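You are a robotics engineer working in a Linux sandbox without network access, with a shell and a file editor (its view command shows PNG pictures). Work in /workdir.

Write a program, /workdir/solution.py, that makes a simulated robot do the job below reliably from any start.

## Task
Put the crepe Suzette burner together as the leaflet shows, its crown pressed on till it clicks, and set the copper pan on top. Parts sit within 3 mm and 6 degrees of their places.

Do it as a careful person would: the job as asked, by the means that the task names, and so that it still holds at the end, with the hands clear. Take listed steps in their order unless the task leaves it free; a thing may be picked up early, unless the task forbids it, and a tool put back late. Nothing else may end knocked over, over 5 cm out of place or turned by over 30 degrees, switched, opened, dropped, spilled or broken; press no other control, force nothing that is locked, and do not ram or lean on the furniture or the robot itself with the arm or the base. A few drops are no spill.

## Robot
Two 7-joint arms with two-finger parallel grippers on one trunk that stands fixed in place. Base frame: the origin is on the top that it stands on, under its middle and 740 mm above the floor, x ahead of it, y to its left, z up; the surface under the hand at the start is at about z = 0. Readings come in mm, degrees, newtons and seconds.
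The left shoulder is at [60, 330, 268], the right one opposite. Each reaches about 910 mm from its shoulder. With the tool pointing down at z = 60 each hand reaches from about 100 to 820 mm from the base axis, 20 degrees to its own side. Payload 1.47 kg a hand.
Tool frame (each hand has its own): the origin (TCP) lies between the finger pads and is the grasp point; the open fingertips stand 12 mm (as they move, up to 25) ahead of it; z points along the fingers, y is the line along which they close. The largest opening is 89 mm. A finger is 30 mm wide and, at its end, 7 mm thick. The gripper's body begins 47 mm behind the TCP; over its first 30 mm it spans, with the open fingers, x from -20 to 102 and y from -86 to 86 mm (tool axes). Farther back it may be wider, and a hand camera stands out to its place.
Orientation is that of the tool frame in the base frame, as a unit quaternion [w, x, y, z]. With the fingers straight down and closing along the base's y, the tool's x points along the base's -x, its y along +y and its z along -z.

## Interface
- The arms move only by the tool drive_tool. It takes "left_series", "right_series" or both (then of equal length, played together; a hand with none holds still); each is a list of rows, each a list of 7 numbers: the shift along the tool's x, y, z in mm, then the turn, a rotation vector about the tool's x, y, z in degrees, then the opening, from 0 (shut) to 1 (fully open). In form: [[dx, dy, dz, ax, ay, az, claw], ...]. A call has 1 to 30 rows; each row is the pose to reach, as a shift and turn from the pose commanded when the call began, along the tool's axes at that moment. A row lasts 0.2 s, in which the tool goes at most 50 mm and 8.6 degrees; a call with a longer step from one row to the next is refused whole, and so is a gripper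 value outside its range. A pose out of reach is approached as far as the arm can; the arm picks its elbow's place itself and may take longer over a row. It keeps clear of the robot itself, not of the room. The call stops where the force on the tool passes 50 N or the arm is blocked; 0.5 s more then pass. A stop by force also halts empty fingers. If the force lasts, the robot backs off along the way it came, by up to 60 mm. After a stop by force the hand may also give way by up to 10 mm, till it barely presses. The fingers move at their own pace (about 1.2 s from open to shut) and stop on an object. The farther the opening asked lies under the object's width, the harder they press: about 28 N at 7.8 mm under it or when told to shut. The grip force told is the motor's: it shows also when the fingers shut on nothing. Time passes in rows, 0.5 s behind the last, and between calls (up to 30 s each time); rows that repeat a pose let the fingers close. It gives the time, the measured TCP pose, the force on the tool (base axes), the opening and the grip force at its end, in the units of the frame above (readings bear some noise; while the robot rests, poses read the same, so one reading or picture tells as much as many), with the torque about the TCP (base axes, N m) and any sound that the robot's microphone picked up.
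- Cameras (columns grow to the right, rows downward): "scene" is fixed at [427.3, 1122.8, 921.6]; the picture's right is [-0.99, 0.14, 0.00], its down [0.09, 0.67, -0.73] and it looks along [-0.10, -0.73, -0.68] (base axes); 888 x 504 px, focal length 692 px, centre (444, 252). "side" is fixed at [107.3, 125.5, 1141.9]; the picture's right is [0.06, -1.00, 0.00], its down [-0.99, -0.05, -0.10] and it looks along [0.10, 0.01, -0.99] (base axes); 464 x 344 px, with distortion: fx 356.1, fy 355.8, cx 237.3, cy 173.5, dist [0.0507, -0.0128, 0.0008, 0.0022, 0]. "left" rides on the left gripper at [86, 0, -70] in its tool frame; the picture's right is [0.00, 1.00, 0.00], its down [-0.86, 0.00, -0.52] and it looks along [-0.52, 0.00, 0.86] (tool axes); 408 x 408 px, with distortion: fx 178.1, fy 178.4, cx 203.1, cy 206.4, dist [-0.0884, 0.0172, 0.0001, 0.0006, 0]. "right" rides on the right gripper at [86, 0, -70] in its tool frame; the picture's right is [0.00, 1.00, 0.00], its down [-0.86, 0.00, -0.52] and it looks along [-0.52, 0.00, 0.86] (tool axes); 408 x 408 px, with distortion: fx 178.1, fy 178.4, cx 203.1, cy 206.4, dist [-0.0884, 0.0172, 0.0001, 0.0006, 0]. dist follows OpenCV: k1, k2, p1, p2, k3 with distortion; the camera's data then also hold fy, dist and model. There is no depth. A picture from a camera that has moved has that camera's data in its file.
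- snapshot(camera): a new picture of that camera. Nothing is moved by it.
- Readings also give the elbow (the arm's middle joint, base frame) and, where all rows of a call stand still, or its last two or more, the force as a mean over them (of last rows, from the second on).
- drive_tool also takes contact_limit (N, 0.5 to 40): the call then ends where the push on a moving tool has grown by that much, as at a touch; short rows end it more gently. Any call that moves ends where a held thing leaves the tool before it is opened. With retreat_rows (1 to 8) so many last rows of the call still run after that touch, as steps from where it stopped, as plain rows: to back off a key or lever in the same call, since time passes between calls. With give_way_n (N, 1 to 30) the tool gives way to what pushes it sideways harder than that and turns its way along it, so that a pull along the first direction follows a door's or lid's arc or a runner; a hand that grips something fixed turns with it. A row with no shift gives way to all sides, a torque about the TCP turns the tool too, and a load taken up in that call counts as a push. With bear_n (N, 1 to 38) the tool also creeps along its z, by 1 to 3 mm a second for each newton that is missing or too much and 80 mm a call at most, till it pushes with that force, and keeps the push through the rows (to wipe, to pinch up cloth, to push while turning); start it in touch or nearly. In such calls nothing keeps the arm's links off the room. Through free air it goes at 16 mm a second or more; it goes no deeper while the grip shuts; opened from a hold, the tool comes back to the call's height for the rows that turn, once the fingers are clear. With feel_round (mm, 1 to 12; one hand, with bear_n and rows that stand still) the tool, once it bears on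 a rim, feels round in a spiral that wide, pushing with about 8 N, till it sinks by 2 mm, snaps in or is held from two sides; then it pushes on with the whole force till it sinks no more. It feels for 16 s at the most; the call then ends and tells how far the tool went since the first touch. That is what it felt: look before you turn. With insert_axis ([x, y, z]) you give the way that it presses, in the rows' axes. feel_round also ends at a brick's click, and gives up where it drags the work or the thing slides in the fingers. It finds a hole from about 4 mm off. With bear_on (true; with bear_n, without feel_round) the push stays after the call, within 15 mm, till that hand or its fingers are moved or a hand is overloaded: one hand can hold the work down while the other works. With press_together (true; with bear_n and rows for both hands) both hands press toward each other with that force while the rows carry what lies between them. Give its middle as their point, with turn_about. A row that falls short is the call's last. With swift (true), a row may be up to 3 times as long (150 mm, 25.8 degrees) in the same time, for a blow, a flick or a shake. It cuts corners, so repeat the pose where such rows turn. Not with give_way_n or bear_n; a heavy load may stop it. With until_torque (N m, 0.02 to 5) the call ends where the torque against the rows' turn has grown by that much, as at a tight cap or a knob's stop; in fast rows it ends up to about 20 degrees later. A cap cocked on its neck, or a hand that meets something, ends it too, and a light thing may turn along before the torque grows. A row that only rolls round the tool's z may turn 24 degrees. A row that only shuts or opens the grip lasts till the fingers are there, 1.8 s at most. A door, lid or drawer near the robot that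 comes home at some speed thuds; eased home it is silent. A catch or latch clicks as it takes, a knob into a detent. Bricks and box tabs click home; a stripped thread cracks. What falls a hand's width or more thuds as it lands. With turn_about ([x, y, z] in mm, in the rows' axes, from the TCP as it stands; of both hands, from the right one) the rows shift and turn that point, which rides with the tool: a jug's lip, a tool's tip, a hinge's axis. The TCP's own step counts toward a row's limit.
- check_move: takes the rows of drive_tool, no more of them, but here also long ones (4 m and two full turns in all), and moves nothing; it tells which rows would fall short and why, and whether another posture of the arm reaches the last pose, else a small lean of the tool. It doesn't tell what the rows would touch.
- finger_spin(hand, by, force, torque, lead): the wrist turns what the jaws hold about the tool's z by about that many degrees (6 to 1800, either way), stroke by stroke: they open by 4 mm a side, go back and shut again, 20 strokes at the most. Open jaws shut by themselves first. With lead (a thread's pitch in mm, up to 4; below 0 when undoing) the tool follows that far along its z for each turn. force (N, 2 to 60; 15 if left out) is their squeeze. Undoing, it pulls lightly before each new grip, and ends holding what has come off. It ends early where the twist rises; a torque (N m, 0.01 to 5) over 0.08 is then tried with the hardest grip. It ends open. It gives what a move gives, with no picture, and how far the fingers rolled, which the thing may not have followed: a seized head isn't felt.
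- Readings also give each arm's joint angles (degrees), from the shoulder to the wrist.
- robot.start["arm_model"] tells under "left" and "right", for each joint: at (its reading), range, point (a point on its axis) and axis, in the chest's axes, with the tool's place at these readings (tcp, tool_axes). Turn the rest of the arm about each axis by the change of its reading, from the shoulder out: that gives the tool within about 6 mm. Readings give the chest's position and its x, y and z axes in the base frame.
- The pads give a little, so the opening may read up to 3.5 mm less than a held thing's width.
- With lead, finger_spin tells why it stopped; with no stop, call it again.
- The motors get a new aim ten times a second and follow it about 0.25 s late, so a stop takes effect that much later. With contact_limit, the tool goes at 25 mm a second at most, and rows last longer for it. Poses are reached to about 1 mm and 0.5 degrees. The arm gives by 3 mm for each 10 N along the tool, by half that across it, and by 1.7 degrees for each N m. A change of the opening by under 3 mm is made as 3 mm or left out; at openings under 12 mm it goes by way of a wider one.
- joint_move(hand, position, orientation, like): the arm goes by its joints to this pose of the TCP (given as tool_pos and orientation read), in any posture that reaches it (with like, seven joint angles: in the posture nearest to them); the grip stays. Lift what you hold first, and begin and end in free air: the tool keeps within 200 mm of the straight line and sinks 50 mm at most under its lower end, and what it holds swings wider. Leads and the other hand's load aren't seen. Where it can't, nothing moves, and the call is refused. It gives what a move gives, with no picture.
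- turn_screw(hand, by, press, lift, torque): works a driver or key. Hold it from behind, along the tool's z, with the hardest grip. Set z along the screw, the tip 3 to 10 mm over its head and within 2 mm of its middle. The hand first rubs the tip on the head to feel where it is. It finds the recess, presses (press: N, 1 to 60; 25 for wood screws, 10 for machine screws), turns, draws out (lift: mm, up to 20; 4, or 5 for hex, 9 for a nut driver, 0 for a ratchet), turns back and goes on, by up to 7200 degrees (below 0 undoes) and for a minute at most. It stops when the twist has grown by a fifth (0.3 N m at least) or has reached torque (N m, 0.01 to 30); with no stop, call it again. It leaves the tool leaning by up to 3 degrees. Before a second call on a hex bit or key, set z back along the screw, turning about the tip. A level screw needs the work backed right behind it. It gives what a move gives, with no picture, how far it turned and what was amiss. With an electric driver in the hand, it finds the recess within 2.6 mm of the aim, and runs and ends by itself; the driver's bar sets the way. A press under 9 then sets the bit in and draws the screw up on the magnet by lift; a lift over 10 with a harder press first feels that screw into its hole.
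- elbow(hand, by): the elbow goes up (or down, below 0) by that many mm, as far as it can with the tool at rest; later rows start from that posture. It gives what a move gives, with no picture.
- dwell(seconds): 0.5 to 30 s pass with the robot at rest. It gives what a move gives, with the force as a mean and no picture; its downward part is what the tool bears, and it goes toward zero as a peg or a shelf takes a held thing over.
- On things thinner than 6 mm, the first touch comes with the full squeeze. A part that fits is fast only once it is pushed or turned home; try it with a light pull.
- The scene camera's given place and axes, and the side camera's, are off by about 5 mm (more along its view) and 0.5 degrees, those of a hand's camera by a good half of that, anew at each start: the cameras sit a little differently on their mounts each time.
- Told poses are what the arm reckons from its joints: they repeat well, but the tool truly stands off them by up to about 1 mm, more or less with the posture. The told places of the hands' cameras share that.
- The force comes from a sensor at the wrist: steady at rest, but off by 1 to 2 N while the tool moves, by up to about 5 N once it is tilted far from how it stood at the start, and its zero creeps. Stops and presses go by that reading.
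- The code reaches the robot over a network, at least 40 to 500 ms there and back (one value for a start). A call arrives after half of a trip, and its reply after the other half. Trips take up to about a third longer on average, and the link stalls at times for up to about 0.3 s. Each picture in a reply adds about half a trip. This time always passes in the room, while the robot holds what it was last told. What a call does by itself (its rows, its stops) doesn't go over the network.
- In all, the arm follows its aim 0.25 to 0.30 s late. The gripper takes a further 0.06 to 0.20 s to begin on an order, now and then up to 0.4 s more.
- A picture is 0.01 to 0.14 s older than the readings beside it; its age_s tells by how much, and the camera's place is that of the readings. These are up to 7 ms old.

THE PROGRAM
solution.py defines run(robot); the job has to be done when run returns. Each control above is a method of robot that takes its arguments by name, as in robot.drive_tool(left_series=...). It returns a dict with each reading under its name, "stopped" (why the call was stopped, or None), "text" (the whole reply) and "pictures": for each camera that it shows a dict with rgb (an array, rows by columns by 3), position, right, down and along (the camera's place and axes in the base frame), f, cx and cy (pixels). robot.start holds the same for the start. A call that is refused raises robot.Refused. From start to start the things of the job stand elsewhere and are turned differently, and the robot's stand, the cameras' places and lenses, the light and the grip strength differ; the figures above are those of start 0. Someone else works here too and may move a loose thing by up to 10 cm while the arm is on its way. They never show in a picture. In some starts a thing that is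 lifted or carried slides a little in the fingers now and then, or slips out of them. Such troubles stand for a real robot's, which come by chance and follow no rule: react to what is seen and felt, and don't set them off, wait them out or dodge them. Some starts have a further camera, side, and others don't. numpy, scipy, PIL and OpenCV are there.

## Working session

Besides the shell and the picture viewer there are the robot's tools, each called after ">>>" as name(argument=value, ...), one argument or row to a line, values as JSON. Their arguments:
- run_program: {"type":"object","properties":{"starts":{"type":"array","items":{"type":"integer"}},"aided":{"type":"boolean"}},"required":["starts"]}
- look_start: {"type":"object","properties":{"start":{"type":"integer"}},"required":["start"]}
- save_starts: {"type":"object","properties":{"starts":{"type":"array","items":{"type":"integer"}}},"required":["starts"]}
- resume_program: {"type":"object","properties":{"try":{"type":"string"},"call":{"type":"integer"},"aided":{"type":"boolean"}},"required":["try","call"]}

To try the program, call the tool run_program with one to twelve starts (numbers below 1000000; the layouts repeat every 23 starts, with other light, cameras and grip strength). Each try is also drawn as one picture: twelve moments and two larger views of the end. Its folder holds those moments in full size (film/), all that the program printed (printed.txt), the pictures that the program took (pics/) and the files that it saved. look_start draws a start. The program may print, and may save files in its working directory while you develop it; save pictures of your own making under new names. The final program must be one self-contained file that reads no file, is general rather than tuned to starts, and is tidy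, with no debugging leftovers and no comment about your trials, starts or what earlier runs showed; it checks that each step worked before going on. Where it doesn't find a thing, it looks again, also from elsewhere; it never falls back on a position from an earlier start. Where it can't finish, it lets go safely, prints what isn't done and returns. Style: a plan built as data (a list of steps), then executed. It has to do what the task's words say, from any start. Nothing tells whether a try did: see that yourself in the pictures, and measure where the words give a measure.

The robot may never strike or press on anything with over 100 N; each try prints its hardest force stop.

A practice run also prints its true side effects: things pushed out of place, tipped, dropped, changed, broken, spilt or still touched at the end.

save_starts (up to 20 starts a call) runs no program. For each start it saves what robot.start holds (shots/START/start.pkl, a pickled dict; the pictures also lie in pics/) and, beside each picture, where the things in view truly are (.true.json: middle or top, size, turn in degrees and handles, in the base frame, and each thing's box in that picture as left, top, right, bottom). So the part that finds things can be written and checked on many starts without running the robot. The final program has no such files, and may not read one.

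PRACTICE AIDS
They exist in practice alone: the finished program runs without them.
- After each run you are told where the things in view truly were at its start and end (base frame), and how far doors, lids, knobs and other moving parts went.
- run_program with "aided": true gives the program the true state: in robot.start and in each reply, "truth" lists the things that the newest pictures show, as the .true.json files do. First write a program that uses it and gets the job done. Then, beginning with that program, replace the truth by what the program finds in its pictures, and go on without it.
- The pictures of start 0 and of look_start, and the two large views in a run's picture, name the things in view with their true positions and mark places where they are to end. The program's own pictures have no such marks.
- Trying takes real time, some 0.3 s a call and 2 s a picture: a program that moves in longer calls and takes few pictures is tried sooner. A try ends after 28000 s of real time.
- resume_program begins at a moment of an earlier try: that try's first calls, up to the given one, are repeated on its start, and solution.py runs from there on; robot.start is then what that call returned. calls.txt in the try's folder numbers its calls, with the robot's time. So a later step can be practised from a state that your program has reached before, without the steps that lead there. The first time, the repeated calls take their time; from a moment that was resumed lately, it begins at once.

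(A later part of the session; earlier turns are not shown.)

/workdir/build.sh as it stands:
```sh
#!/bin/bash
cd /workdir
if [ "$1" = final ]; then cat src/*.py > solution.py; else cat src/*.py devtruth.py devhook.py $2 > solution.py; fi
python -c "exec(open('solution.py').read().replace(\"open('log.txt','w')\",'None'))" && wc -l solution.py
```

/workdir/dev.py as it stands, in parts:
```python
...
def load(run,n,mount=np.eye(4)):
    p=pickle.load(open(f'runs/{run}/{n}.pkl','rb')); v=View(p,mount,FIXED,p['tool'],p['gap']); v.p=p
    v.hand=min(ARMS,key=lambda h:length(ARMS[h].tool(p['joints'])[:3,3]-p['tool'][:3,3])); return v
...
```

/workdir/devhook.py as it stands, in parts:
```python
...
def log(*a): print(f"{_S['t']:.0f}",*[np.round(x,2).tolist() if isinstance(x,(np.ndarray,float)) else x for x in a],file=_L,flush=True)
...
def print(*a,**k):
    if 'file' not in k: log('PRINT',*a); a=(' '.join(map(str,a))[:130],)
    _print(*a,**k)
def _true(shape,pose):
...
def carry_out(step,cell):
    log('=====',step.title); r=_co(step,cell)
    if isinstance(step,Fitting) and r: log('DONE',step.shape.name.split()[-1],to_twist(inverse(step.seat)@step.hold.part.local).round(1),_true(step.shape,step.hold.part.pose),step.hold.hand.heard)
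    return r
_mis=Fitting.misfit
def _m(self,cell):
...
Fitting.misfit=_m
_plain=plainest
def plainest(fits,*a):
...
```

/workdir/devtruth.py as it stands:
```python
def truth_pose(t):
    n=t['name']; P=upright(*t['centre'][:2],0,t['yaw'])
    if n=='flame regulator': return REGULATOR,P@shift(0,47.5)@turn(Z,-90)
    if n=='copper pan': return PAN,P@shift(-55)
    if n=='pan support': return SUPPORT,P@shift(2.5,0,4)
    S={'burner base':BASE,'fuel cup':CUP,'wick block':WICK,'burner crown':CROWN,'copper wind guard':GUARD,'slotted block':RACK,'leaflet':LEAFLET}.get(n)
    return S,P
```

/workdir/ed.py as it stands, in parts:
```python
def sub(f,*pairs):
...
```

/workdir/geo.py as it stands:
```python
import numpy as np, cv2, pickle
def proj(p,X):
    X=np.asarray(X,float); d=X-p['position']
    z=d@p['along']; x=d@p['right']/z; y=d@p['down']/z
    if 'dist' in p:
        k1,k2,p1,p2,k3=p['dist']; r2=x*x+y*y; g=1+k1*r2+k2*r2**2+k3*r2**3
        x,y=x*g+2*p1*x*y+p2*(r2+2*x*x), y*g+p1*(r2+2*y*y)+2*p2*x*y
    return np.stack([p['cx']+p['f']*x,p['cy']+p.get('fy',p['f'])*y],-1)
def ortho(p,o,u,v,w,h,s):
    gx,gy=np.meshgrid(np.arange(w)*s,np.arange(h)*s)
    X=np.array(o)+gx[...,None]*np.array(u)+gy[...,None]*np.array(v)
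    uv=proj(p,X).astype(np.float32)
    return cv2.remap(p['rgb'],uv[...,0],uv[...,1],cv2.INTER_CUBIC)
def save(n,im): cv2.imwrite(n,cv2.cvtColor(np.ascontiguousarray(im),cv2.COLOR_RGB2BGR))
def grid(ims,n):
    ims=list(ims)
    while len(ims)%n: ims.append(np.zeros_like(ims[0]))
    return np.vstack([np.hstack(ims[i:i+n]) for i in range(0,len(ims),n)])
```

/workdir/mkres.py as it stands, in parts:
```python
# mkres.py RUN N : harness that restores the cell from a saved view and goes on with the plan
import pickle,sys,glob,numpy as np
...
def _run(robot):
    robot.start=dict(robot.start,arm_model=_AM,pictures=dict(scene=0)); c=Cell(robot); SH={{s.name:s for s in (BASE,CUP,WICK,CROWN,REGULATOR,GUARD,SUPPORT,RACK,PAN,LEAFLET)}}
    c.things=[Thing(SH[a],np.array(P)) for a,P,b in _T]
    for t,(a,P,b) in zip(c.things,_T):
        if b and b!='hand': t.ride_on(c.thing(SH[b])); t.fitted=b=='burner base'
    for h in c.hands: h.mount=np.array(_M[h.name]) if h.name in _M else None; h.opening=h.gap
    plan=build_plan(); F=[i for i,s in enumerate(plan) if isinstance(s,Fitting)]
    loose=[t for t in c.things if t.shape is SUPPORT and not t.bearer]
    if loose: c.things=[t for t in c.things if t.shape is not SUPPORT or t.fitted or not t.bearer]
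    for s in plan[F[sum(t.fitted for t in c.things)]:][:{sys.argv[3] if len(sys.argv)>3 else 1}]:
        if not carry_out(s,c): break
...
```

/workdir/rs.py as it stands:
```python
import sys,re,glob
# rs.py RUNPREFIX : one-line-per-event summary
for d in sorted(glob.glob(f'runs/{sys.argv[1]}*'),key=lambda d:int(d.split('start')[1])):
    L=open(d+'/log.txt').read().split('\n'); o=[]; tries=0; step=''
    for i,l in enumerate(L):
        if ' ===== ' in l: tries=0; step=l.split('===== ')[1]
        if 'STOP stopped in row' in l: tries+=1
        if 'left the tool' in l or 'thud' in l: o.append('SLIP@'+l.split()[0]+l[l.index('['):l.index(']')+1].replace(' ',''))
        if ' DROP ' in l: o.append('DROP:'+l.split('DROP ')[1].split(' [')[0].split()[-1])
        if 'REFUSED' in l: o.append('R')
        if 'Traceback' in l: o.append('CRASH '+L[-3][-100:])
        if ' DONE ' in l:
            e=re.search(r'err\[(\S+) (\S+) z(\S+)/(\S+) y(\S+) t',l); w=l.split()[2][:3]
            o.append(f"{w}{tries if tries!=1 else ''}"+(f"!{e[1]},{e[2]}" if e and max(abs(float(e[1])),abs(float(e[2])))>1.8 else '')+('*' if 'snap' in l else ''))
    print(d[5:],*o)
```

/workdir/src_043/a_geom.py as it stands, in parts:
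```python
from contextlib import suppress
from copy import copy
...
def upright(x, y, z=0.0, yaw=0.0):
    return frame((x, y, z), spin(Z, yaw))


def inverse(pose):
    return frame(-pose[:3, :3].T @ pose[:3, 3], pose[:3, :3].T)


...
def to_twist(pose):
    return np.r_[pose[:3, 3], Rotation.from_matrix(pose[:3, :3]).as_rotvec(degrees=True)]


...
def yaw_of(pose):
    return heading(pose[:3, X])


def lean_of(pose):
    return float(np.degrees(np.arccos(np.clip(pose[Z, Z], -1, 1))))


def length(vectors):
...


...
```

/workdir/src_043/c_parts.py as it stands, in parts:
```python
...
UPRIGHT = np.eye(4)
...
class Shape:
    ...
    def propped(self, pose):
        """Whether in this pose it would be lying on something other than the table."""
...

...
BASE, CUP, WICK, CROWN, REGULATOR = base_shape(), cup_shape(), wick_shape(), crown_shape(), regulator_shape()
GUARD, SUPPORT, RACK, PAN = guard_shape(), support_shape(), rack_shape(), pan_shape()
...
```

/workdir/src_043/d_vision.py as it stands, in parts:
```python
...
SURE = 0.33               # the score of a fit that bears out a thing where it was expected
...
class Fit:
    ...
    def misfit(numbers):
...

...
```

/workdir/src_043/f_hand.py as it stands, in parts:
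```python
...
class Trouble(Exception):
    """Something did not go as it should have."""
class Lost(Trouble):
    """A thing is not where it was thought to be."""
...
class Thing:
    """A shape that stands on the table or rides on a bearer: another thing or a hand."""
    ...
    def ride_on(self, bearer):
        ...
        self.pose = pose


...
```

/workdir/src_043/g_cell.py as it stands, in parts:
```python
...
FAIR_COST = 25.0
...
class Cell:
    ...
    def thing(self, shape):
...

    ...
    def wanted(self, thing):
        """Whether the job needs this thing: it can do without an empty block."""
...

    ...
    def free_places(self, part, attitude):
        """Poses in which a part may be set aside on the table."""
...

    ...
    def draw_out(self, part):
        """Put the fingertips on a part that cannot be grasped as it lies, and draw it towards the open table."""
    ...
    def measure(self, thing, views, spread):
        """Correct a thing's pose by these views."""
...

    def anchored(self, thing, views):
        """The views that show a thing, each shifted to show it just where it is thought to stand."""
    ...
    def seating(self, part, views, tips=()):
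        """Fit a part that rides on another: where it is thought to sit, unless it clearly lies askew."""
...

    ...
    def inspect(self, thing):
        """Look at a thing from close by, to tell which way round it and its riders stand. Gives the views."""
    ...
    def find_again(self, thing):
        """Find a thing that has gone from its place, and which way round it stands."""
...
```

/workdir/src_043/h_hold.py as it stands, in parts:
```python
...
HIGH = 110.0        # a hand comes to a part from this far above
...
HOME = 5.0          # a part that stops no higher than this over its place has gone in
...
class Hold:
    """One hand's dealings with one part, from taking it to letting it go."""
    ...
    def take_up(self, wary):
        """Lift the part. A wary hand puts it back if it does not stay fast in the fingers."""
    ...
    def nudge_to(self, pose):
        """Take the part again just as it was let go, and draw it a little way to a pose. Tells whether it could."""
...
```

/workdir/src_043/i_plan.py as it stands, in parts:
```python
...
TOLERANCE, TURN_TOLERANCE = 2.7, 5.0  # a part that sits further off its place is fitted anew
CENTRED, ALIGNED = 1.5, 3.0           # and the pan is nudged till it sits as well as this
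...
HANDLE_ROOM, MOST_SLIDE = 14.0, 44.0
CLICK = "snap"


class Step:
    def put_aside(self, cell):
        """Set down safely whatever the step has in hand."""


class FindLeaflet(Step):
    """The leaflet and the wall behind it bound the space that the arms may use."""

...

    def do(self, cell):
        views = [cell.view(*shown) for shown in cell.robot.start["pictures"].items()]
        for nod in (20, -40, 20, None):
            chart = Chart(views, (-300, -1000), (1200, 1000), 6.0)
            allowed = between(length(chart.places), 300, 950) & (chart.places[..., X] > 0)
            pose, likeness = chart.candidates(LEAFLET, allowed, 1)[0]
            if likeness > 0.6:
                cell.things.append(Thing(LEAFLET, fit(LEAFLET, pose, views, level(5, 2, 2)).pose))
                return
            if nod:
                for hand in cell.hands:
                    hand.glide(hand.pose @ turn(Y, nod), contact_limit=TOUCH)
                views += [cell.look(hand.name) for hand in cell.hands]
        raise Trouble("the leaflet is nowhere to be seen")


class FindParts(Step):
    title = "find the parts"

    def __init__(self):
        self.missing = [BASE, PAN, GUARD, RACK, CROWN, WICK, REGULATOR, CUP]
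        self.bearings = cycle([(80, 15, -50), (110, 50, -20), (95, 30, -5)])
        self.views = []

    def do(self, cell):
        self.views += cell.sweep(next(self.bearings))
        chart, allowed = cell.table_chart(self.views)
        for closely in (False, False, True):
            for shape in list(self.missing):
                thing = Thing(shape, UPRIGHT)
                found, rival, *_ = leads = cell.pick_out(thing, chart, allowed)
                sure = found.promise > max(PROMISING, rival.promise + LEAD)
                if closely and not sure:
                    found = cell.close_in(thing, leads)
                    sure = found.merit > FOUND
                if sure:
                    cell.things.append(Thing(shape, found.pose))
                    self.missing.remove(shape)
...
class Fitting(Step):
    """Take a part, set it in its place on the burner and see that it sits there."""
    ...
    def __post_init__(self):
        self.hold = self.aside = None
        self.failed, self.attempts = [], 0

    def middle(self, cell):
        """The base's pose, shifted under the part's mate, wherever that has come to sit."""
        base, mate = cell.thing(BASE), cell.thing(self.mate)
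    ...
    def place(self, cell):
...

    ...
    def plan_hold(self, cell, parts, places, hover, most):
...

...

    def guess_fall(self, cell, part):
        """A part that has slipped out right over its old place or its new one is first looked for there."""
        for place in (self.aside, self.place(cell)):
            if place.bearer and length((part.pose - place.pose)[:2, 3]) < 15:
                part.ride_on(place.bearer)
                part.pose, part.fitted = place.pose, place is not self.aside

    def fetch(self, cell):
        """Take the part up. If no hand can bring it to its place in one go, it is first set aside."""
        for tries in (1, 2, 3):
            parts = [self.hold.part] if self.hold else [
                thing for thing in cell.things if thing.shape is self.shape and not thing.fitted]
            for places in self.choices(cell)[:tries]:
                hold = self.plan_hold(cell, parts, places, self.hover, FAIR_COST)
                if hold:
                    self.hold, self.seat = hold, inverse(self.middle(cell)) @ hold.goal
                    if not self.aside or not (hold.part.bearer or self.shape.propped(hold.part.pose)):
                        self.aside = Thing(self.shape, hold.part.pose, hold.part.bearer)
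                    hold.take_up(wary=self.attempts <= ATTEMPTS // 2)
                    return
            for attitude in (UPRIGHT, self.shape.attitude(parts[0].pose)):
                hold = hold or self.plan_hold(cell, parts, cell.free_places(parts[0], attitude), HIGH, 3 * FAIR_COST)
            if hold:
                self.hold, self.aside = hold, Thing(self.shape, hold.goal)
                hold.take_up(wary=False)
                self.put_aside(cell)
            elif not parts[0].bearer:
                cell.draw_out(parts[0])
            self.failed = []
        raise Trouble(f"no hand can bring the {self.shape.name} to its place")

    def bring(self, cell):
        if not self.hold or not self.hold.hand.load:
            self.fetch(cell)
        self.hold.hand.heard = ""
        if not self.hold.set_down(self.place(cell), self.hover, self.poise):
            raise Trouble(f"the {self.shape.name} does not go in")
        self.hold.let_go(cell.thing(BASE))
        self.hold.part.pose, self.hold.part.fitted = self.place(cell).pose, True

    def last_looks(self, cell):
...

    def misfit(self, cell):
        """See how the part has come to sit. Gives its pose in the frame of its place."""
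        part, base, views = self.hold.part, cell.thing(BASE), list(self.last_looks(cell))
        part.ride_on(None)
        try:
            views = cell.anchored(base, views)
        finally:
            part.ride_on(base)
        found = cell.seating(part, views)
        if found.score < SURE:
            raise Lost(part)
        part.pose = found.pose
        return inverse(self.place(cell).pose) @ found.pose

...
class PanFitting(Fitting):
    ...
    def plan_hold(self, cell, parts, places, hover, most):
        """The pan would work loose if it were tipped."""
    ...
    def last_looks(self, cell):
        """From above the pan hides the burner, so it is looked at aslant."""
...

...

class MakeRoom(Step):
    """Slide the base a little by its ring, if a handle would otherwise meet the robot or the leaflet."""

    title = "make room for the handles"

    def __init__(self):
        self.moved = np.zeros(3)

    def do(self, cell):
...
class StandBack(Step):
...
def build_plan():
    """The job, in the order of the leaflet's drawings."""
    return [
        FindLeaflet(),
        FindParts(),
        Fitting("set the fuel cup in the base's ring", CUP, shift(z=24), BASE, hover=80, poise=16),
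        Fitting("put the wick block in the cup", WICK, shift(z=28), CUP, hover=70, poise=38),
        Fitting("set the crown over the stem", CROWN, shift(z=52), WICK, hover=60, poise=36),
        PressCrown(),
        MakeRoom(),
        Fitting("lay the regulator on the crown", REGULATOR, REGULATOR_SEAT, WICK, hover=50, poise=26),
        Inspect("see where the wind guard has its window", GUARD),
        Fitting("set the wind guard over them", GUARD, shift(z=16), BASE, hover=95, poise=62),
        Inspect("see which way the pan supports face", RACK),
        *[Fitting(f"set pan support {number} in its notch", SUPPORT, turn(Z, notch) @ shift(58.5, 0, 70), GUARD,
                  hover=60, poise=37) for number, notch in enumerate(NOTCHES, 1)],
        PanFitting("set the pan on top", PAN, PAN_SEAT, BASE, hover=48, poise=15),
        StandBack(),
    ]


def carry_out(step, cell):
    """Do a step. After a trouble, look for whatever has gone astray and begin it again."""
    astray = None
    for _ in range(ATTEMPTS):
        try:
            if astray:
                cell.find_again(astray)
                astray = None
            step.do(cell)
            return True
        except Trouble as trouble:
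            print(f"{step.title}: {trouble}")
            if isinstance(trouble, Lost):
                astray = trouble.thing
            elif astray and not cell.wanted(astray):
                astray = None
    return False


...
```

```bash
cd /workdir && cat > sheet.py <<'E'
import sys,glob,cv2,numpy as np,json
d,a,b=sys.argv[1],int(sys.argv[2]),int(sys.argv[3]); st=int(sys.argv[4]) if len(sys.argv)>4 else 1
fs=[f for f in sorted(glob.glob(f'runs/{d}/pics/*.png')) if a<=int(f.split('/')[-1][:3])<=b][::st][:12]
ims=[]
for f in fs:
    im=cv2.resize(cv2.imread(f),(408,408)); im=np.uint8(255*(im/255.)**0.7); cv2.putText(im,f.split('/')[-1][:-4],(5,20),0,0.6,(0,255,255),2); ims.append(im)
while len(ims)%4: ims.append(np.zeros_like(ims[0]))
cv2.imwrite('sheet.png',np.vstack([np.hstack(ims[i:i+4]) for i in range(0,len(ims),4)]))
E
ls runs/046_start117/pics/*.png | sed 's/.*\///' | sed -n 55,100p | tr '\n' ' '; python sheet.py 046_start117 205 240
```

```text
164_left.png 167_left.png 169_left.png 172_left.png 174_left.png 176_left.png 180_left.png 182_left.png 185_left.png 187_left.png 194_left.png 197_left.png 200_left.png 202_left.png 204_left.png 206_left.png 209_left.png 211_left.png 213_left.png 215_left.png 219_left.png 221_left.png 224_left.png 226_left.png 232_left.png 234_left.png 236_left.png 239_left.png 243_left.png 246_left.png 249_left.png 252_left.png 255_left.png 259_left.png 262_left.png 265_left.png 268_left.png 276_right.png 278_right.png 280_right.png 282_right.png 284_right.png 287_right.png 289_right.png 291_right.png 293_right.png 
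```

View /workdir/sheet.png

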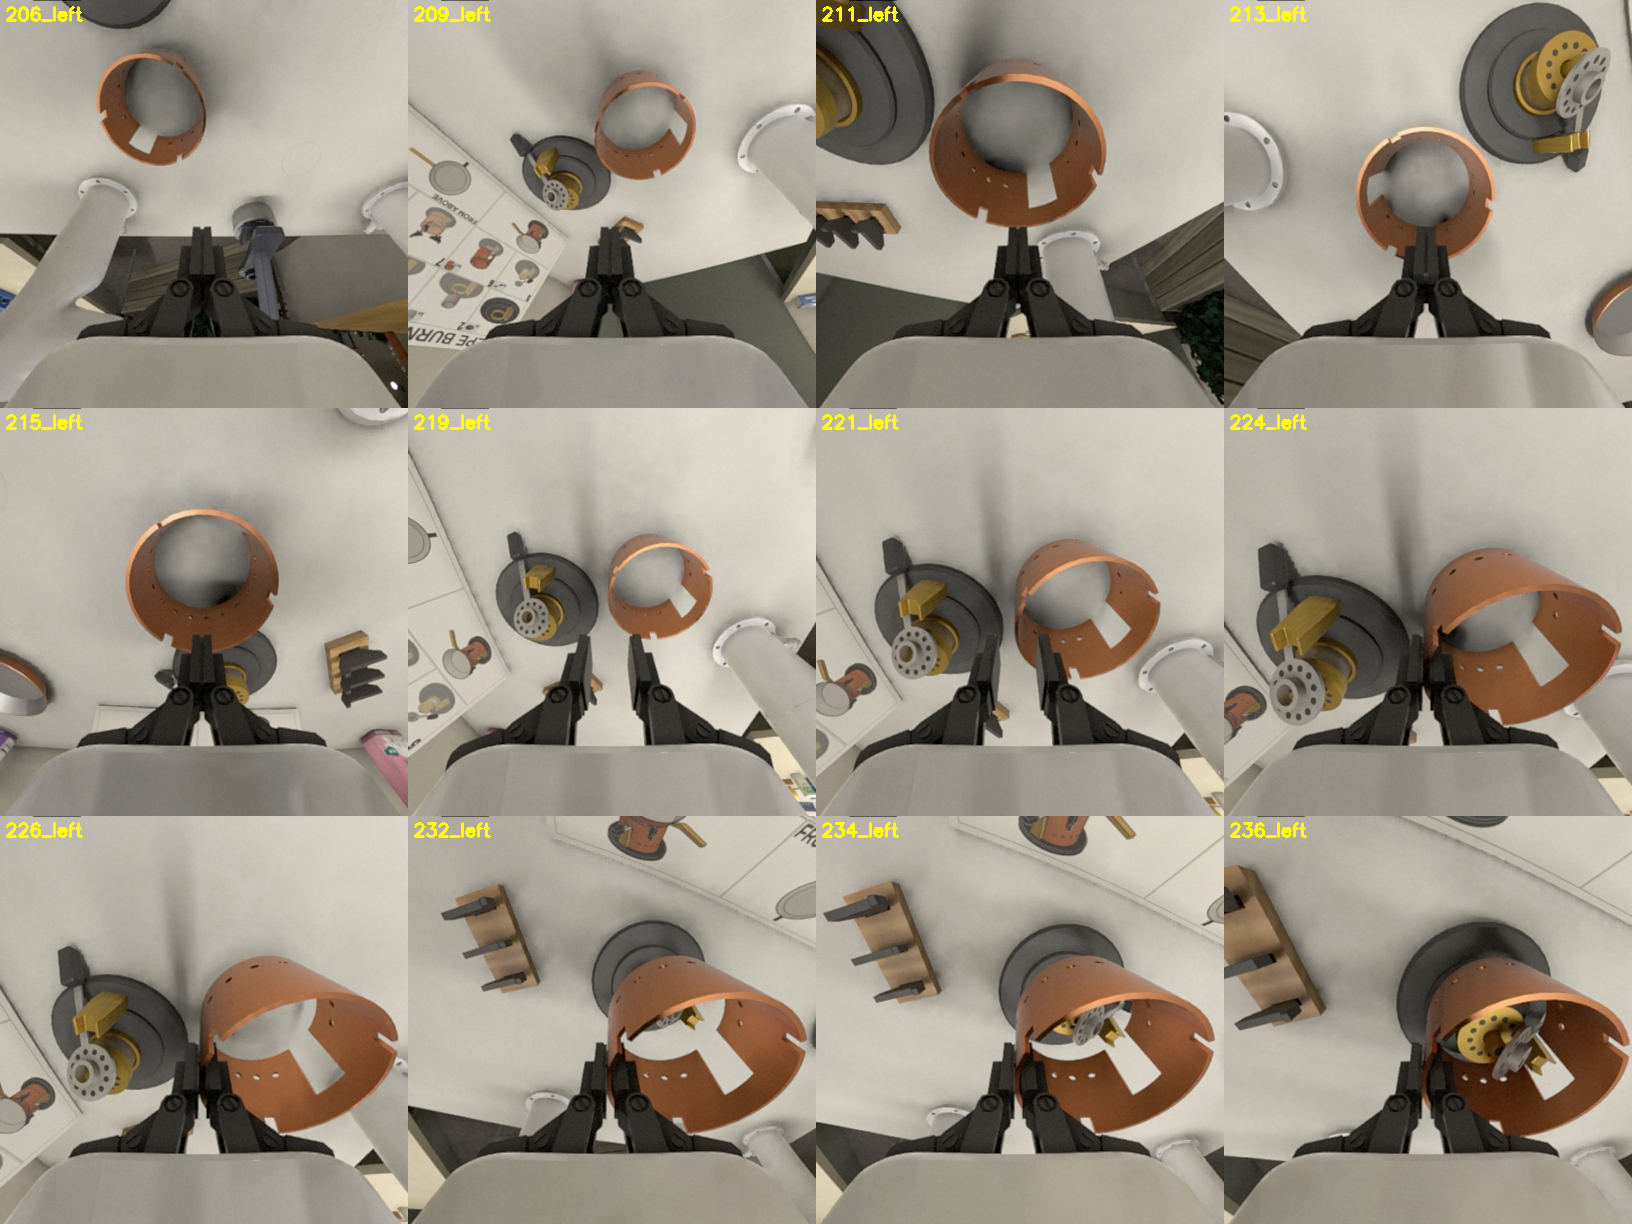

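```bash
cd /workdir && python sheet.py 046_start117 164 204
```

```text
(no output)
```

View /workdir/sheet.png

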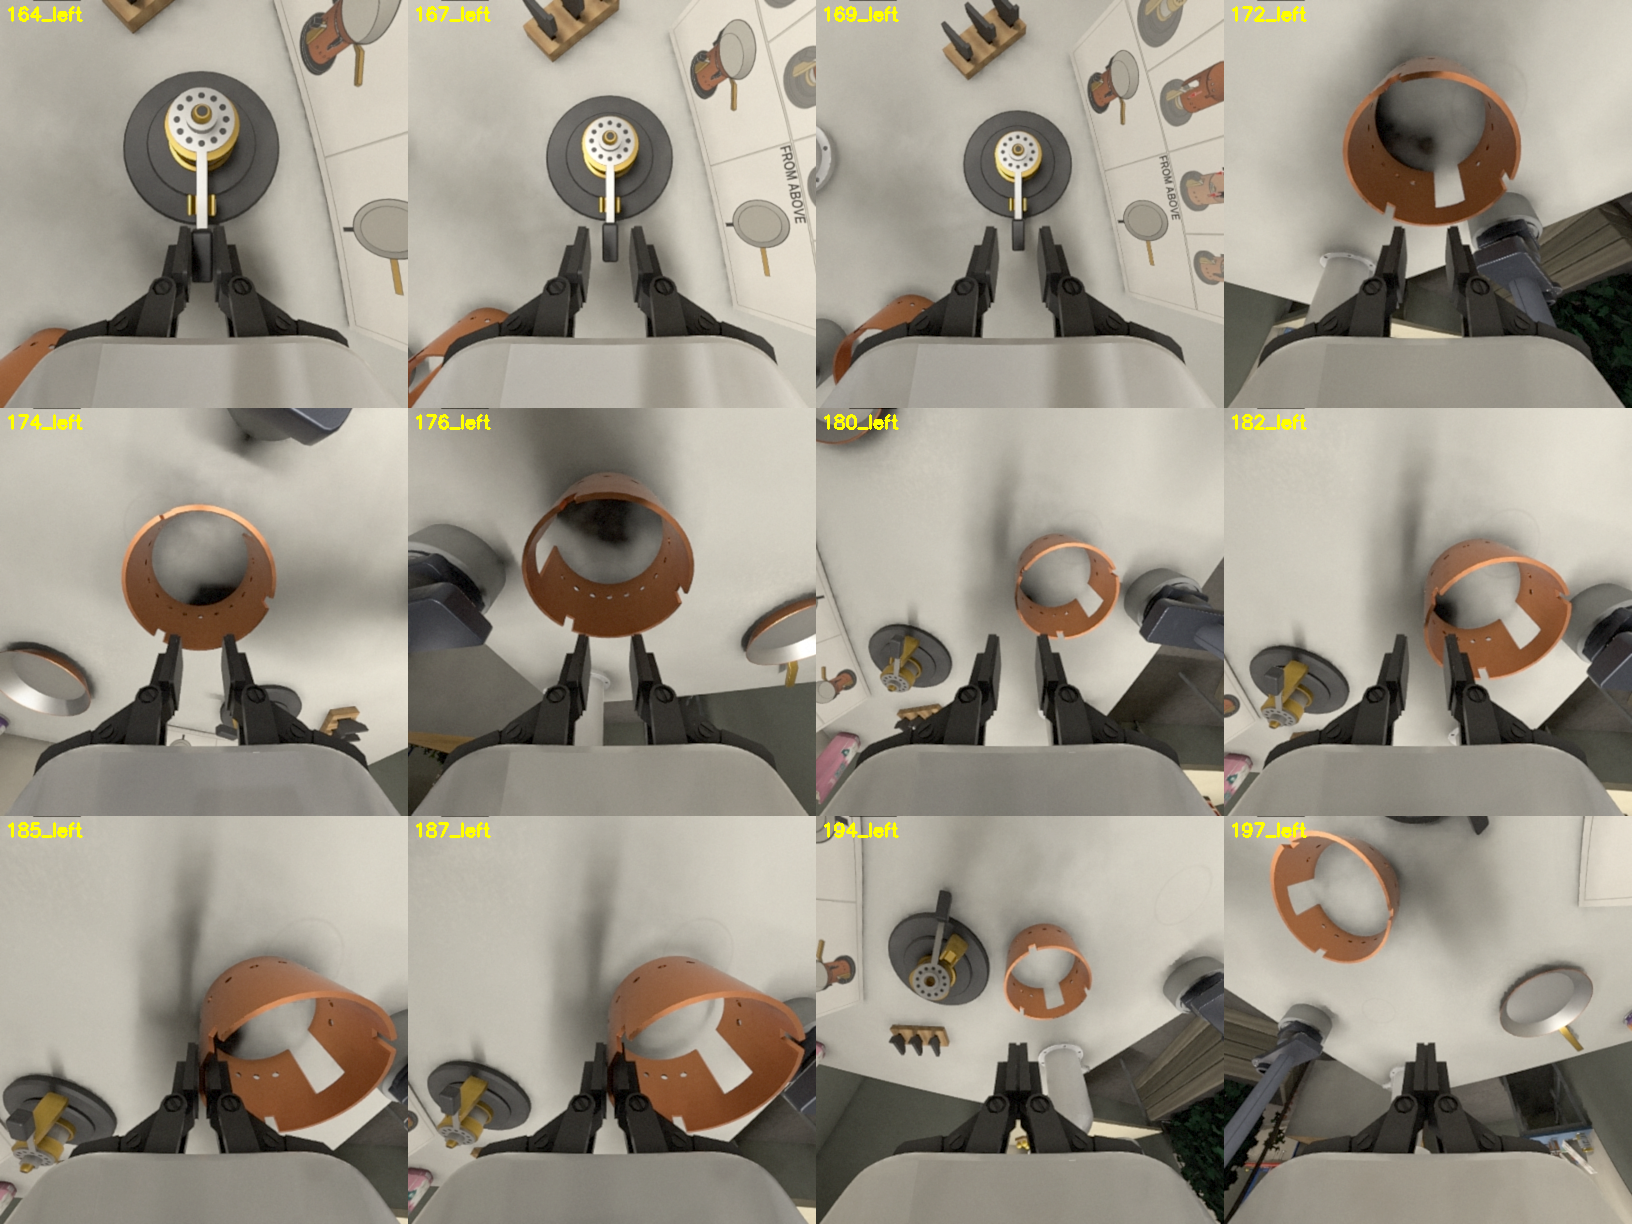

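```bash
cd /workdir && cat drop.py; cat ed.py; cat dev.py | head -40; cat lg.sh; ls runs | sed 's/_start.*//' | uniq -c | tr '\n' ' '; du -sh runs; df -h . | tail -1
```

```text
# practice only: let parts fall at random points of the carry, to exercise the recovery
_D=dict(at=None,done=set(),rng=None)
_lowp=Arm.low_path
def _lp(self,guide,balls,room):
    path=_lowp(self,guide,balls,room); _D['at']=None
    c=_S['cell']; h=[k for k in c.hands if k.arm is self][0]; b=c.thing(BASE).pose[:2,3]
    if _D['rng'] is None: _D['rng']=np.random.default_rng(int(abs(c.robot.start['left_tool_pos'][0]*1000+c.robot.start['pictures']['scene']['position'][0]*77)))
    if not path or id(h.load) in _D['done'] or min(length(b-k) for k in SKIP)<45: return path
    _D['done'].add(id(h.load))
    if _D['rng'].random()>CHANCE.get(h.load.shape,0): return path
    Q=[(i,q) for i,(a,e) in enumerate(zip(path,path[1:])) for q in np.linspace(a,e,12)[1:]]
    P=np.array([(self.tool(q)@h.load.local)[:2,3] for _,q in Q]); d=length(P-b); want=_D['rng'].choice([_D['rng'].uniform(60,130),_D['rng'].uniform(60,d[0]),d[0]-_D['rng'].uniform(0,40)])
    i,q=Q[abs(length(P-b)-want).argmin()]; _D['at']=q
    return path[:i+1]+[q]+path[i+1:]
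Arm.low_path=_lp
_sw=Hand.swing
def _s(self,goal):
    r=_sw(self,goal)
    if goal is _D['at']:
        _D['at']=None; log('DROP',self.load.shape.name,self.load.pose[:3,3]-np.r_[_S['cell'].thing(BASE).pose[:2,3],0])
        if self.load.shape in TIP:
            p=self.load.pose[:3,3]; self.glide(shift(z=30)@self.pose); p=self.pose[:3,3]
            self.glide(frame(p)@turn(Z,yaw_of(self.pose))@turn(Y,_D['rng'].choice([-50,50]))@turn(Z,-yaw_of(self.pose))@frame(-p)@self.pose,contact_limit=8)
        self.grip(min(self.gap+16,89)); self.grip(0)
        if self.load: thing,self.load=self.load,None; thing.ride_on(None); raise Lost(thing)
    return r
Hand.swing=_s
_ci=Cell.__init__
def _i(self,r): _ci(self,r); _S['cell']=self
Cell.__init__=_i
SKIP=[(237,-324),(425,213),(403,-289)]
CHANCE={SUPPORT:.8}; TIP=[]
def sub(f,*pairs):
    p='/workdir/'+f if '.' in f else [k for k in __import__('glob').glob('/workdir/src/*.py') if k.split('/')[-1].startswith(f+'_')][0]
    s=open(p).read()
    for a,b in zip(pairs[::2],pairs[1::2]):
        if isinstance(a,tuple):
            i=s.index(a[0]); j=s.index(a[1],i) if a[1] else len(s); s=s[:i]+b+s[j:]
        else:
            assert s.count(a)==1,(s.count(a),a); s=s.replace(a,b)
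    open(p,'w').write(s)
import pickle,time,sys,glob,os
exec(''.join(open(f).read() for f in sorted(glob.glob('src/[a-e]_*.py'))+['devtruth.py']))
from show_truth import truth
from geo import save,grid
from meas import pack
np.set_printoptions(suppress=True,linewidth=200,precision=2)
ST0=pickle.load(open('shots/0/start.pkl','rb')); ARMS={h:Arm(h,ST0) for h in('left','right')}
FIXED=np.vstack([b.balls() for b in POLE+ARMS['left'].column+ARMS['right'].column])
def start_view(st,cam):
    B=[FIXED]
    for h,a in ARMS.items():
        c,r=a.balls(st[h+'_joint angles'],gripper_balls(89)); b=np.c_[c,r]; B.append(b[:10] if h==cam else b)
    return View(st['pictures'][cam],np.eye(4),np.vstack(B),ARMS[cam].tool(st[cam+'_joint angles']) if cam in ARMS else None)
def load(run,n,mount=np.eye(4)):
    p=pickle.load(open(f'runs/{run}/{n}.pkl','rb')); v=View(p,mount,FIXED,p['tool'],p['gap']); v.p=p
    v.hand=min(ARMS,key=lambda h:length(ARMS[h].tool(p['joints'])[:3,3]-p['tool'][:3,3])); return v
def draw(v,items,zoom=2,crop=True,label=''):
    im=cv2.resize((255*np.clip(v.rgb/215.,0,1)**.75).astype(np.uint8),None,fx=zoom,fy=zoom,interpolation=cv2.INTER_CUBIC); U=[]
    for shape,pose,screens in items:
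        E=v.visible(shape,pose,screens)
        if len(E)<2: continue
        uv,st=v.project(inverse(v.pose)@pose,E); n=st[:,::-1]*(1,-1)/length(st)[:,None]; o,d=v.seek(uv,n,1.25); U.append(uv)
        for q,ok in zip(uv,(d>0)&(abs(o)<.6)): cv2.circle(im,np.int32(((q+.5)*zoom-.5)*16),9,(0,255,0) if ok else (255,0,0),-1,cv2.LINE_AA,4)
    if crop and U:
        U=np.vstack(U); lo=np.maximum((U.min(0)-12)*zoom,0).astype(int); hi=((U.max(0)+12)*zoom).astype(int); im=np.ascontiguousarray(im[lo[1]:hi[1],lo[0]:hi[0]])
    cv2.putText(im,label,(2,12),0,.45,(255,0,255),1); return im
def err(shape,P,T):
    d=to_twist(inverse(T)@P)
    if shape.period==0: d=np.r_[P[:3,3]-T[:3,3],lean_of(P),0,0]
    else: d[5]=wrap(d[5],shape.period)
    return d.round(1)
exec(''.join(open(f).read() for f in sorted(glob.glob('src/[f-i]_*.py'))))
SH={s.name:s for s in (BASE,CUP,WICK,CROWN,REGULATOR,GUARD,SUPPORT,RACK,PAN,LEAFLET)}
class Fake:
    start=ST0
def replay(run,n):
    p=pickle.load(open(f'runs/{run}/v{n}.pkl','rb')); c=Cell(Fake)
    for h,(q,g) in zip(c.hands,p['arms']):
        h.joints,h.gap,h.reading=q,g,h.arm.tool(q)
        if h.name==p['camera']: h.reading=p["tool"]; h.mount=p['mount']
#!/bin/bash
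# lg.sh RUN from-pattern nlines
awk "/$2/{f=1} f" /workdir/runs/$1/log.txt | head -${3:-40} | sed -E 's/ [0-9.]+s$//; s/-0\.0/0/g; s/\.0([], ])/\1/g; s/, /,/g; s/  +/ /g' | cut -c1-${4:-135}
      1 003       1 004       1 005       1 006       3 007       1 008       1 009       4 010       2 011       2 012       1 013       3 014       1 015       1 016       1 017       4 018       8 019       4 020       1 021       4 022      12 023       1 024       8 025       8 026       8 027       1 028       1 029       1 030       1 031       1 032       8 033       8 034       1 035       1 036       8 037       1 038       8 039       8 040       1 041       1 042       8 043       8 044       8 045       8 046 11G	runs
/dev/vda        252G   12G   70G  15% /
```

```bash
cd /workdir && cat > p1.py <<'E'
from ed import sub
sub('a','from contextlib import suppress','from contextlib import contextmanager, suppress')
sub('i',
'''CLICK = "snap"


class Step:
''','''CLICK = "snap"
OPEN_TO_KNOCKS = (REGULATOR, GUARD, SUPPORT)


class Step:
    def repairs(self):
        """Steps that have to be done first, because of an earlier trouble."""
        return ()

''',
'''        self.failed, self.attempts = [], 0
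''','''        self.failed, self.attempts = [], 0
        self.earlier = []         # the fittings that it may undo if its part falls or jams
        self.under_way = False
''',
('''    def do(self, cell):
        self.attempts += 1''','''    def guess_fall'''),
'''    def do(self, cell):
        self.attempts += 1
        with self.handling(cell):
            if not self.hold or not self.hold.part.fitted:
                self.bring(cell)
            self.check(cell)
        self.under_way = False

    def repairs(self):
        """After a mishap the earlier parts are looked over, and any that is out of place is fitted anew."""
        if not (self.earlier and self.under_way) or self.hold.part.fitted or self.hold.hand.load:
            return
        self.under_way = False
        if self.shape is not SUPPORT:
            yield TakeOff(self)
        yield Review(self.earlier)
        for index, step in enumerate(self.earlier):
            if not step.hold.part.fitted:
                yield from (TakeOff(later) for later in [self, *self.earlier[:index:-1]]
                            if later.shape is not step.shape)
                yield step

    @contextmanager
    def handling(self, cell):
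        """Leave things so after a trouble that the step can be begun again."""
        try:
            yield
        except Lost as lost:
            if self.hold and lost.thing is self.hold.part and not lost.thing.bearer:
                self.guess_fall(cell, lost.thing)
            raise
        except Trouble:
            self.failed += [self.hold] if self.hold else []
            self.put_aside(cell)
            raise

''',
('''            for attitude in (UPRIGHT, self.shape.attitude(parts[0].pose)):''','''    def bring'''),
'''            if not self.shift_aside(cell, parts) and not parts[0].bearer:
                cell.draw_out(parts[0])
            self.failed = []
        raise Trouble(f"no hand can bring the {self.shape.name} to its place")

    def shift_aside(self, cell, parts):
        """Take one of these parts to a free place on the table. Tells whether any hand could."""
        for attitude in (UPRIGHT, self.shape.attitude(parts[0].pose)):
            hold = self.plan_hold(cell, parts, cell.free_places(parts[0], attitude), HIGH, 3 * FAIR_COST)
            if hold:
                self.hold, self.aside = hold, Thing(self.shape, hold.goal)
                hold.take_up(wary=False)
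                self.put_aside(cell)
                return True
        return False

''',
'''        self.hold.hand.heard = ""
''','''        self.hold.hand.heard, self.under_way = "", True
''',
('''    def misfit(self, cell):
        """See how''','''    def put_aside(self, cell):
        if self.hold and'''),
'''    def measure(self, cell):
        """See how the part has come to sit."""
        part, base, views = self.hold.part, cell.thing(BASE), list(self.last_looks(cell))
        part.ride_on(None)
        try:
            views = cell.anchored(base, views)
        finally:
            part.ride_on(base)
        found = cell.seating(part, views)
        if found.score < SURE:
            raise Lost(part)
        part.pose = found.pose

    def sits_right(self, cell, pose):
        off = inverse(self.place(cell).pose) @ pose
        return (length(off[:2, 3]) < TOLERANCE and off[Z, 3] < HOME and lean_of(off) < TURN_TOLERANCE
                and (not self.shape.period or abs(yaw_of(off)) < TURN_TOLERANCE))

    def check(self, cell):
        self.measure(cell)
        if not self.sits_right(cell, self.hold.part.pose):
            self.hold.part.fitted = False
            if self.shape.tips:
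                cell.find_again(self.hold.part)
            raise Trouble(f"the {self.shape.name} does not sit right")

''',
('''    def misfit(self, cell):
        """Nothing centres''','''class MakeRoom'''),
'''    def measure(self, cell):
        """Nothing centres the pan but the hand, so it is nudged by whatever it is off."""
        super().measure(cell)
        for _ in range(4):
            off = inverse(self.place(cell).pose) @ self.hold.part.pose
            goal = self.hold.part.pose @ inverse(upright(*off[:2, 3], 0, yaw_of(off)))
            settled = length(off[:2, 3]) < CENTRED and abs(yaw_of(off)) < ALIGNED
            if settled or lean_of(off) > TURN_TOLERANCE or not self.hold.nudge_to(goal):
                break
            super().measure(cell)


class TakeOff(Step):
    """Set the part of a fitting aside, if it lies on the burner."""

    def __init__(self, fitting):
        self.fitting, self.title = fitting, f"take the {fitting.shape.name} off the burner"

    def do(self, cell):
        part = self.fitting.hold.part
        if part.bearer is cell.thing(BASE) or not part.bearer and part.shape.propped(part.pose):
            part.fitted = False
            with self.fitting.handling(cell):
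                if not self.fitting.shift_aside(cell, [part]):
                    raise Trouble("no hand can reach it")

    def put_aside(self, cell):
        self.fitting.put_aside(cell)


@dataclass
class Review(Step):
    fittings: list
    title = "see whether the fitted parts still sit right"

    def do(self, cell):
        views = cell.inspect(cell.thing(BASE))
        for fitting in self.fittings:
            part = fitting.hold.part
            found = cell.seating(part, views)
            if part.fitted and not (found.score > SURE and fitting.sits_right(cell, found.pose)):
                cell.find_again(part)
                part.fitted = part.fitted and fitting.sits_right(cell, part.pose)


''',
'''    """The job, in the order of the leaflet's drawings."""
    return [''','''    """The job, in the order of the leaflet's drawings."""
    plan = [''',
'''        StandBack(),
    ]
''','''        StandBack(),
    ]
    fittings = [step for step in plan if isinstance(step, Fitting)]
    for index, fitting in enumerate(fittings):
        fitting.earlier = [before for before in fittings[:index] if before.shape in OPEN_TO_KNOCKS]
    return plan
''',
('''            step.do(cell)
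            return True''',None),
'''            if not all(carry_out(repair, cell) for repair in step.repairs()):
                break
            step.do(cell)
            return True
        except Trouble as trouble:
            print(f"{step.title}: {trouble}")
            if isinstance(trouble, Lost):
                astray = trouble.thing
            elif astray and not cell.wanted(astray):
                astray = None
    with suppress(Trouble):
        step.put_aside(cell)
    return False


def run(robot):
    cell, plan = Cell(robot), build_plan()
    for index, step in enumerate(plan):
        if not carry_out(step, cell):
            with suppress(Trouble):
                StandBack().do(cell)
            undone = [before for before in step.earlier if not before.hold.part.fitted]
            print("Not done:", "; ".join(left.title for left in undone + plan[index:]))
            return
    print("The burner is put together and the pan is on top.")
''',
'''class Step:
    def repairs''','''class Step:
    earlier = ()  # the fittings that it may undo, if its part falls or jams

    def repairs''',
'''        self.earlier = []         # the fittings that it may undo if its part falls or jams
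        self.under_way = False
''','''        self.under_way = False
''')
sub('devhook.py',('_mis=Fitting.misfit','_plain=plainest'),
'''_mis=Fitting.measure
def _m(self,cell):
    _mis(self,cell); log('MISFIT',self.shape.name.split()[-1],(self.hold.part.pose-self.place(cell).pose)[:3,3],_true(self.shape,self.hold.part.pose),_true(BASE,cell.thing(BASE).pose))
Fitting.measure=_m
_sr=Fitting.sits_right
def _s2(self,cell,pose):
    r=_sr(self,cell,pose); log('SITS',self.shape.name.split()[-1],r,to_twist(inverse(self.place(cell).pose)@pose).round(1)); return r
Fitting.sits_right=_s2
''')
E
python p1.py && ./build.sh dev
```

```text
2506 solution.py
```

>>> run_program(
  starts=[117],
  aided=true,
)

```text
start 117: the program ran to its end; ended at 556 s after 321 calls; force stops 0; side effects: none; picture: runs/047_start117/film.png
truly, at the start (base frame, mm): burner base middle [425.0, 213.0, 36.0], turned -13.0 degrees; fuel cup middle [40.0, 453.0, 18.0], turned 40.0 degrees; wick block middle [261.0, 478.0, 27.0], turned -125.0 degrees; flame regulator middle [193.0, 348.0, 8.0], turned 19.0 degrees; copper wind guard middle [178.0, -4.0, 42.0], turned -109.0 degrees; pan support middle [380.0, 414.0, 29.0], turned -63.0 degrees; pan support middle [420.0, 434.0, 29.0], turned -63.0 degrees; pan support middle [460.0, 455.0, 29.0], turned -63.0 degrees; copper pan middle [494.0, -253.0, 22.0], turned -68.0 degrees; burner crown middle [429.0, 557.0, 7.0], turned -174.0 degrees; leaflet middle [643.0, 171.0, 133.0], turned -91.0 degrees; slotted block middle [421.0, 432.0, 8.0], turned -63.0 degrees
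truly, at the end (base frame, mm): burner base middle [420.0, 218.0, 36.0], turned -15.0 degrees; fuel cup middle [421.0, 218.0, 42.0], turned -11.0 degrees; wick block middle [421.0, 219.0, 55.0], turned -125.0 degrees; flame regulator middle [409.0, 173.0, 72.0], turned -14.0 degrees; copper wind guard middle [421.0, 219.0, 58.0], turned -15.0 degrees; pan support middle [367.0, 205.0, 95.0], turned -165.0 degrees; pan support middle [436.0, 272.0, 95.0], turned 74.0 degrees; pan support middle [461.0, 179.0, 95.0], turned -46.0 degrees; copper pan middle [474.0, 204.0, 134.0], turned -15.0 degrees; burner crown middle [421.0, 218.0, 57.0], turned 131.0 degrees; can of fruit middle [707.0, -370.0, 58.0], turned -96.0 degrees; slotted block middle [420.0, 432.0, 8.0], turned -63.0 degrees
set the fuel cup in the base's ring: the fuel cup is not where it was
The burner is put together and the pan is on top.
```

```bash
cd /workdir && python rs.py 047; ./lg.sh 047_start117 "===== set the wind" 22; cat > p2.py <<'E'
from ed import sub
sub('mkres.py',
"""    for s in plan[F[sum(t.fitted for t in c.things)]:]""",
"""    fit_=[t for t in c.things if t.fitted]; cur=plan[F[len(fit_)]]
    for i in F[:len(fit_)]:
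        s=plan[i]; t=min((t for t in fit_ if t.shape is s.shape),key=lambda t:length((t.pose-s.place(c).pose)[:3,3]))
        s.hold=Hold(c,c.hands[0],t,t.shape.grasps[0],None,None,0); s.aside=Thing(t.shape,upright(300,0))
    LOST={sys.argv[4] if len(sys.argv)>4 else None}
    if LOST:
        t=[t for t in c.things if t.shape is cur.shape and not t.fitted][0]; do=cur.do
        def first(cell):
            cur.do=do; cur.aside=Thing(t.shape,t.pose,t.bearer); t.ride_on(None); t.pose=upright(*LOST); cur.hold=Hold(c,c.hands[0],t,t.shape.grasps[0],None,None,0); cur.under_way=True; raise Lost(t)
        cur.do=first
    for s in plan[F[sum(t.fitted for t in c.things)]:]""")
E
python p2.py; python - <<'E'
import json
for n in (187,194): print(json.load(open(f'/workdir/runs/046_start117/pics/{n}_left.json'))['position'])
E
sed -n 160,166p runs/046_start117/calls.txt
```

```text
047_start117 cup!-0.6,-2.5 blo!-1.5,-2.4 cro3!-0.9,-2.1* reg!-0.0,-2.1 gua sup sup sup!-1.5,-2.0 pan!0.6,-2.7
289 ===== set the wind guard over them
289 --- choice left cost 0.85 grasp 5 tilt 0.0
291 drive l [175.2,-28.2,140.2] F [0,0,0] gap 24.8 
295 joint l [234.2,5.5,194.7] F [0,0,0] gap 24.8 q [63,-18,-1,141,0,57,-18] dq 1.13 
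295 fit guard v[66] s0.86 e489 d[-0.2,0.5,-0.3,0,0,0.1] err[-0.6 -0.9 z-0.3/0 y-0.5 t0.0/0]
299 drive l [234.4,6.5,129.2] F [0,1,0] gap 24.8 
299 fit guard v[67] s0.88 e548 d[0.1,-0.4,-0.2,0.1,0,0] err[-1 -0.9 z-0.2/0 y-0.5 t0.1/0]
299 fit guard v[66,67] s0.87 e1038 d[0,0.2,-0.2,0.1,0,0] err[-0.9 -1 z-0.2/0 y-0.5 t0.1/0]
302 drive l [235.1,6.9,84.2] F [0,0,0] gap 24.8 
304 drive l [235,7,84] F [0,0,0] gap 4.7 N27 
304 fit guard v[68] s0.84 e494 d[-0.6,-1.1,0.2,-0.2,-0.1,-1.1] err[-1.9 -0.5 z0/0 y-0.6 t0.1/0]
304 fit guard v[68] s0.85 e494 d[-0.5,-0.8,0.4,0,-0.2,-0.9] err[-1.6 -0.7 z0.1/0 y-0.4 t0.1/0]
304 fit guard v[68] s0.85 e492 d[-0.5,-0.6,0.5,0,-0.2,-0.9] err[-1.5 -0.7 z0.2/0 y-0.4 t0.1/0]
304 fit guard v[68] s0.85 e493 d[-0.5,-0.8,9.4,0,-0.2,-0.9] err[-1.7 -0.7 z0.1/0 y-0.4 t0.1/0]
304 fit guard v[68] s0.85 e495 d[-0.4,-0.8,18.4,0,-0.2,-0.9] err[-1.6 -0.7 z0.1/0 y-0.4 t0.1/0]
304 fit guard v[68] s0.86 e497 d[-0.5,-0.8,0.4,0,-0.2,-1] err[-1.6 -0.7 z0.1/0 y-0.5 t0.1/0]
304 plain 0
304 held z 05 off [0.4,0,-0.1,-0.4,0.1,1.1]
306 drive l [235.2,7.4,111.8] F [0,0,-2] gap 4.7 N14 
306 fit guard v[69] s0.52 e498 d[-0.9,1.4,-1.3,1.1,0.7,0] err[-0.4 -1 z26.6/24 y-0.6 t1.1/1]
306 fit guard v[69] s0.86 e504 d[-0.5,-0.3,-2.6,-0.3,0.4,0] err[-2.1 -0.8 z25.4/24 y-0.5 t0.6/1]
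306 fit guard v[69] s0.86 e504 d[-0.5,-0.2,-2.5,-0.3,0.4,0.1] err[-2 -0.8 z25.4/24 y-0.5 t0.6/1]
[249.6, -78.4, 183.4]
[379.5, 20.1, 285.3]
160 283.0 s snapshot
161 286.5 s joint_move
162 288.3 s joint_move
163 289.4 s joint_move
164 291.4 s joint_move
165 294.2 s joint_move
166 294.3 s snapshot
```

```bash
cd /workdir && python mkres.py 047_start117 66 1 "(340,130,90,-100)" && ./build.sh dev res.py
```

```text
2529 solution.py
```

>>> resume_program(
  try="046_start117",
  call=164,
  aided=true,
)

```text
start 117: the program ran to its end; ended at 493 s after 90 calls; force stops 0; side effects: none; picture: runs/048_start117/film.png
truly, at the start (base frame, mm): burner base middle [425.0, 213.0, 36.0], turned -13.0 degrees; fuel cup middle [40.0, 453.0, 18.0], turned 40.0 degrees; wick block middle [261.0, 478.0, 27.0], turned -125.0 degrees; flame regulator middle [193.0, 348.0, 8.0], turned 19.0 degrees; copper wind guard middle [178.0, -4.0, 42.0], turned -109.0 degrees; pan support middle [380.0, 414.0, 29.0], turned -63.0 degrees; pan support middle [420.0, 434.0, 29.0], turned -63.0 degrees; pan support middle [460.0, 455.0, 29.0], turned -63.0 degrees; copper pan middle [494.0, -253.0, 22.0], turned -68.0 degrees; burner crown middle [429.0, 557.0, 7.0], turned -174.0 degrees; leaflet middle [643.0, 171.0, 133.0], turned -91.0 degrees; slotted block middle [421.0, 432.0, 8.0], turned -63.0 degrees
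truly, at the end (base frame, mm): burner base middle [421.0, 217.0, 36.0], turned -15.0 degrees; fuel cup middle [421.0, 217.0, 42.0], turned -35.0 degrees; wick block middle [421.0, 217.0, 55.0], turned -136.0 degrees; flame regulator middle [410.0, 172.0, 72.0], turned -14.0 degrees; copper wind guard middle [421.0, 218.0, 58.0], turned -15.0 degrees; pan support middle [380.0, 414.0, 29.0], turned -63.0 degrees; pan support middle [420.0, 434.0, 29.0], turned -63.0 degrees; pan support middle [460.0, 455.0, 29.0], turned -63.0 degrees; copper pan middle [494.0, -253.0, 22.0], turned -68.0 degrees; burner crown middle [421.0, 217.0, 57.0], turned 80.0 degrees; slotted block middle [421.0, 432.0, 8.0], turned -63.0 degrees; leaflet middle [643.0, 171.0, 133.0], turned -91.0 degrees
set the wind guard over them: the wind guard is not where it was
set the wind guard over them: the wind guard is not where it was
```

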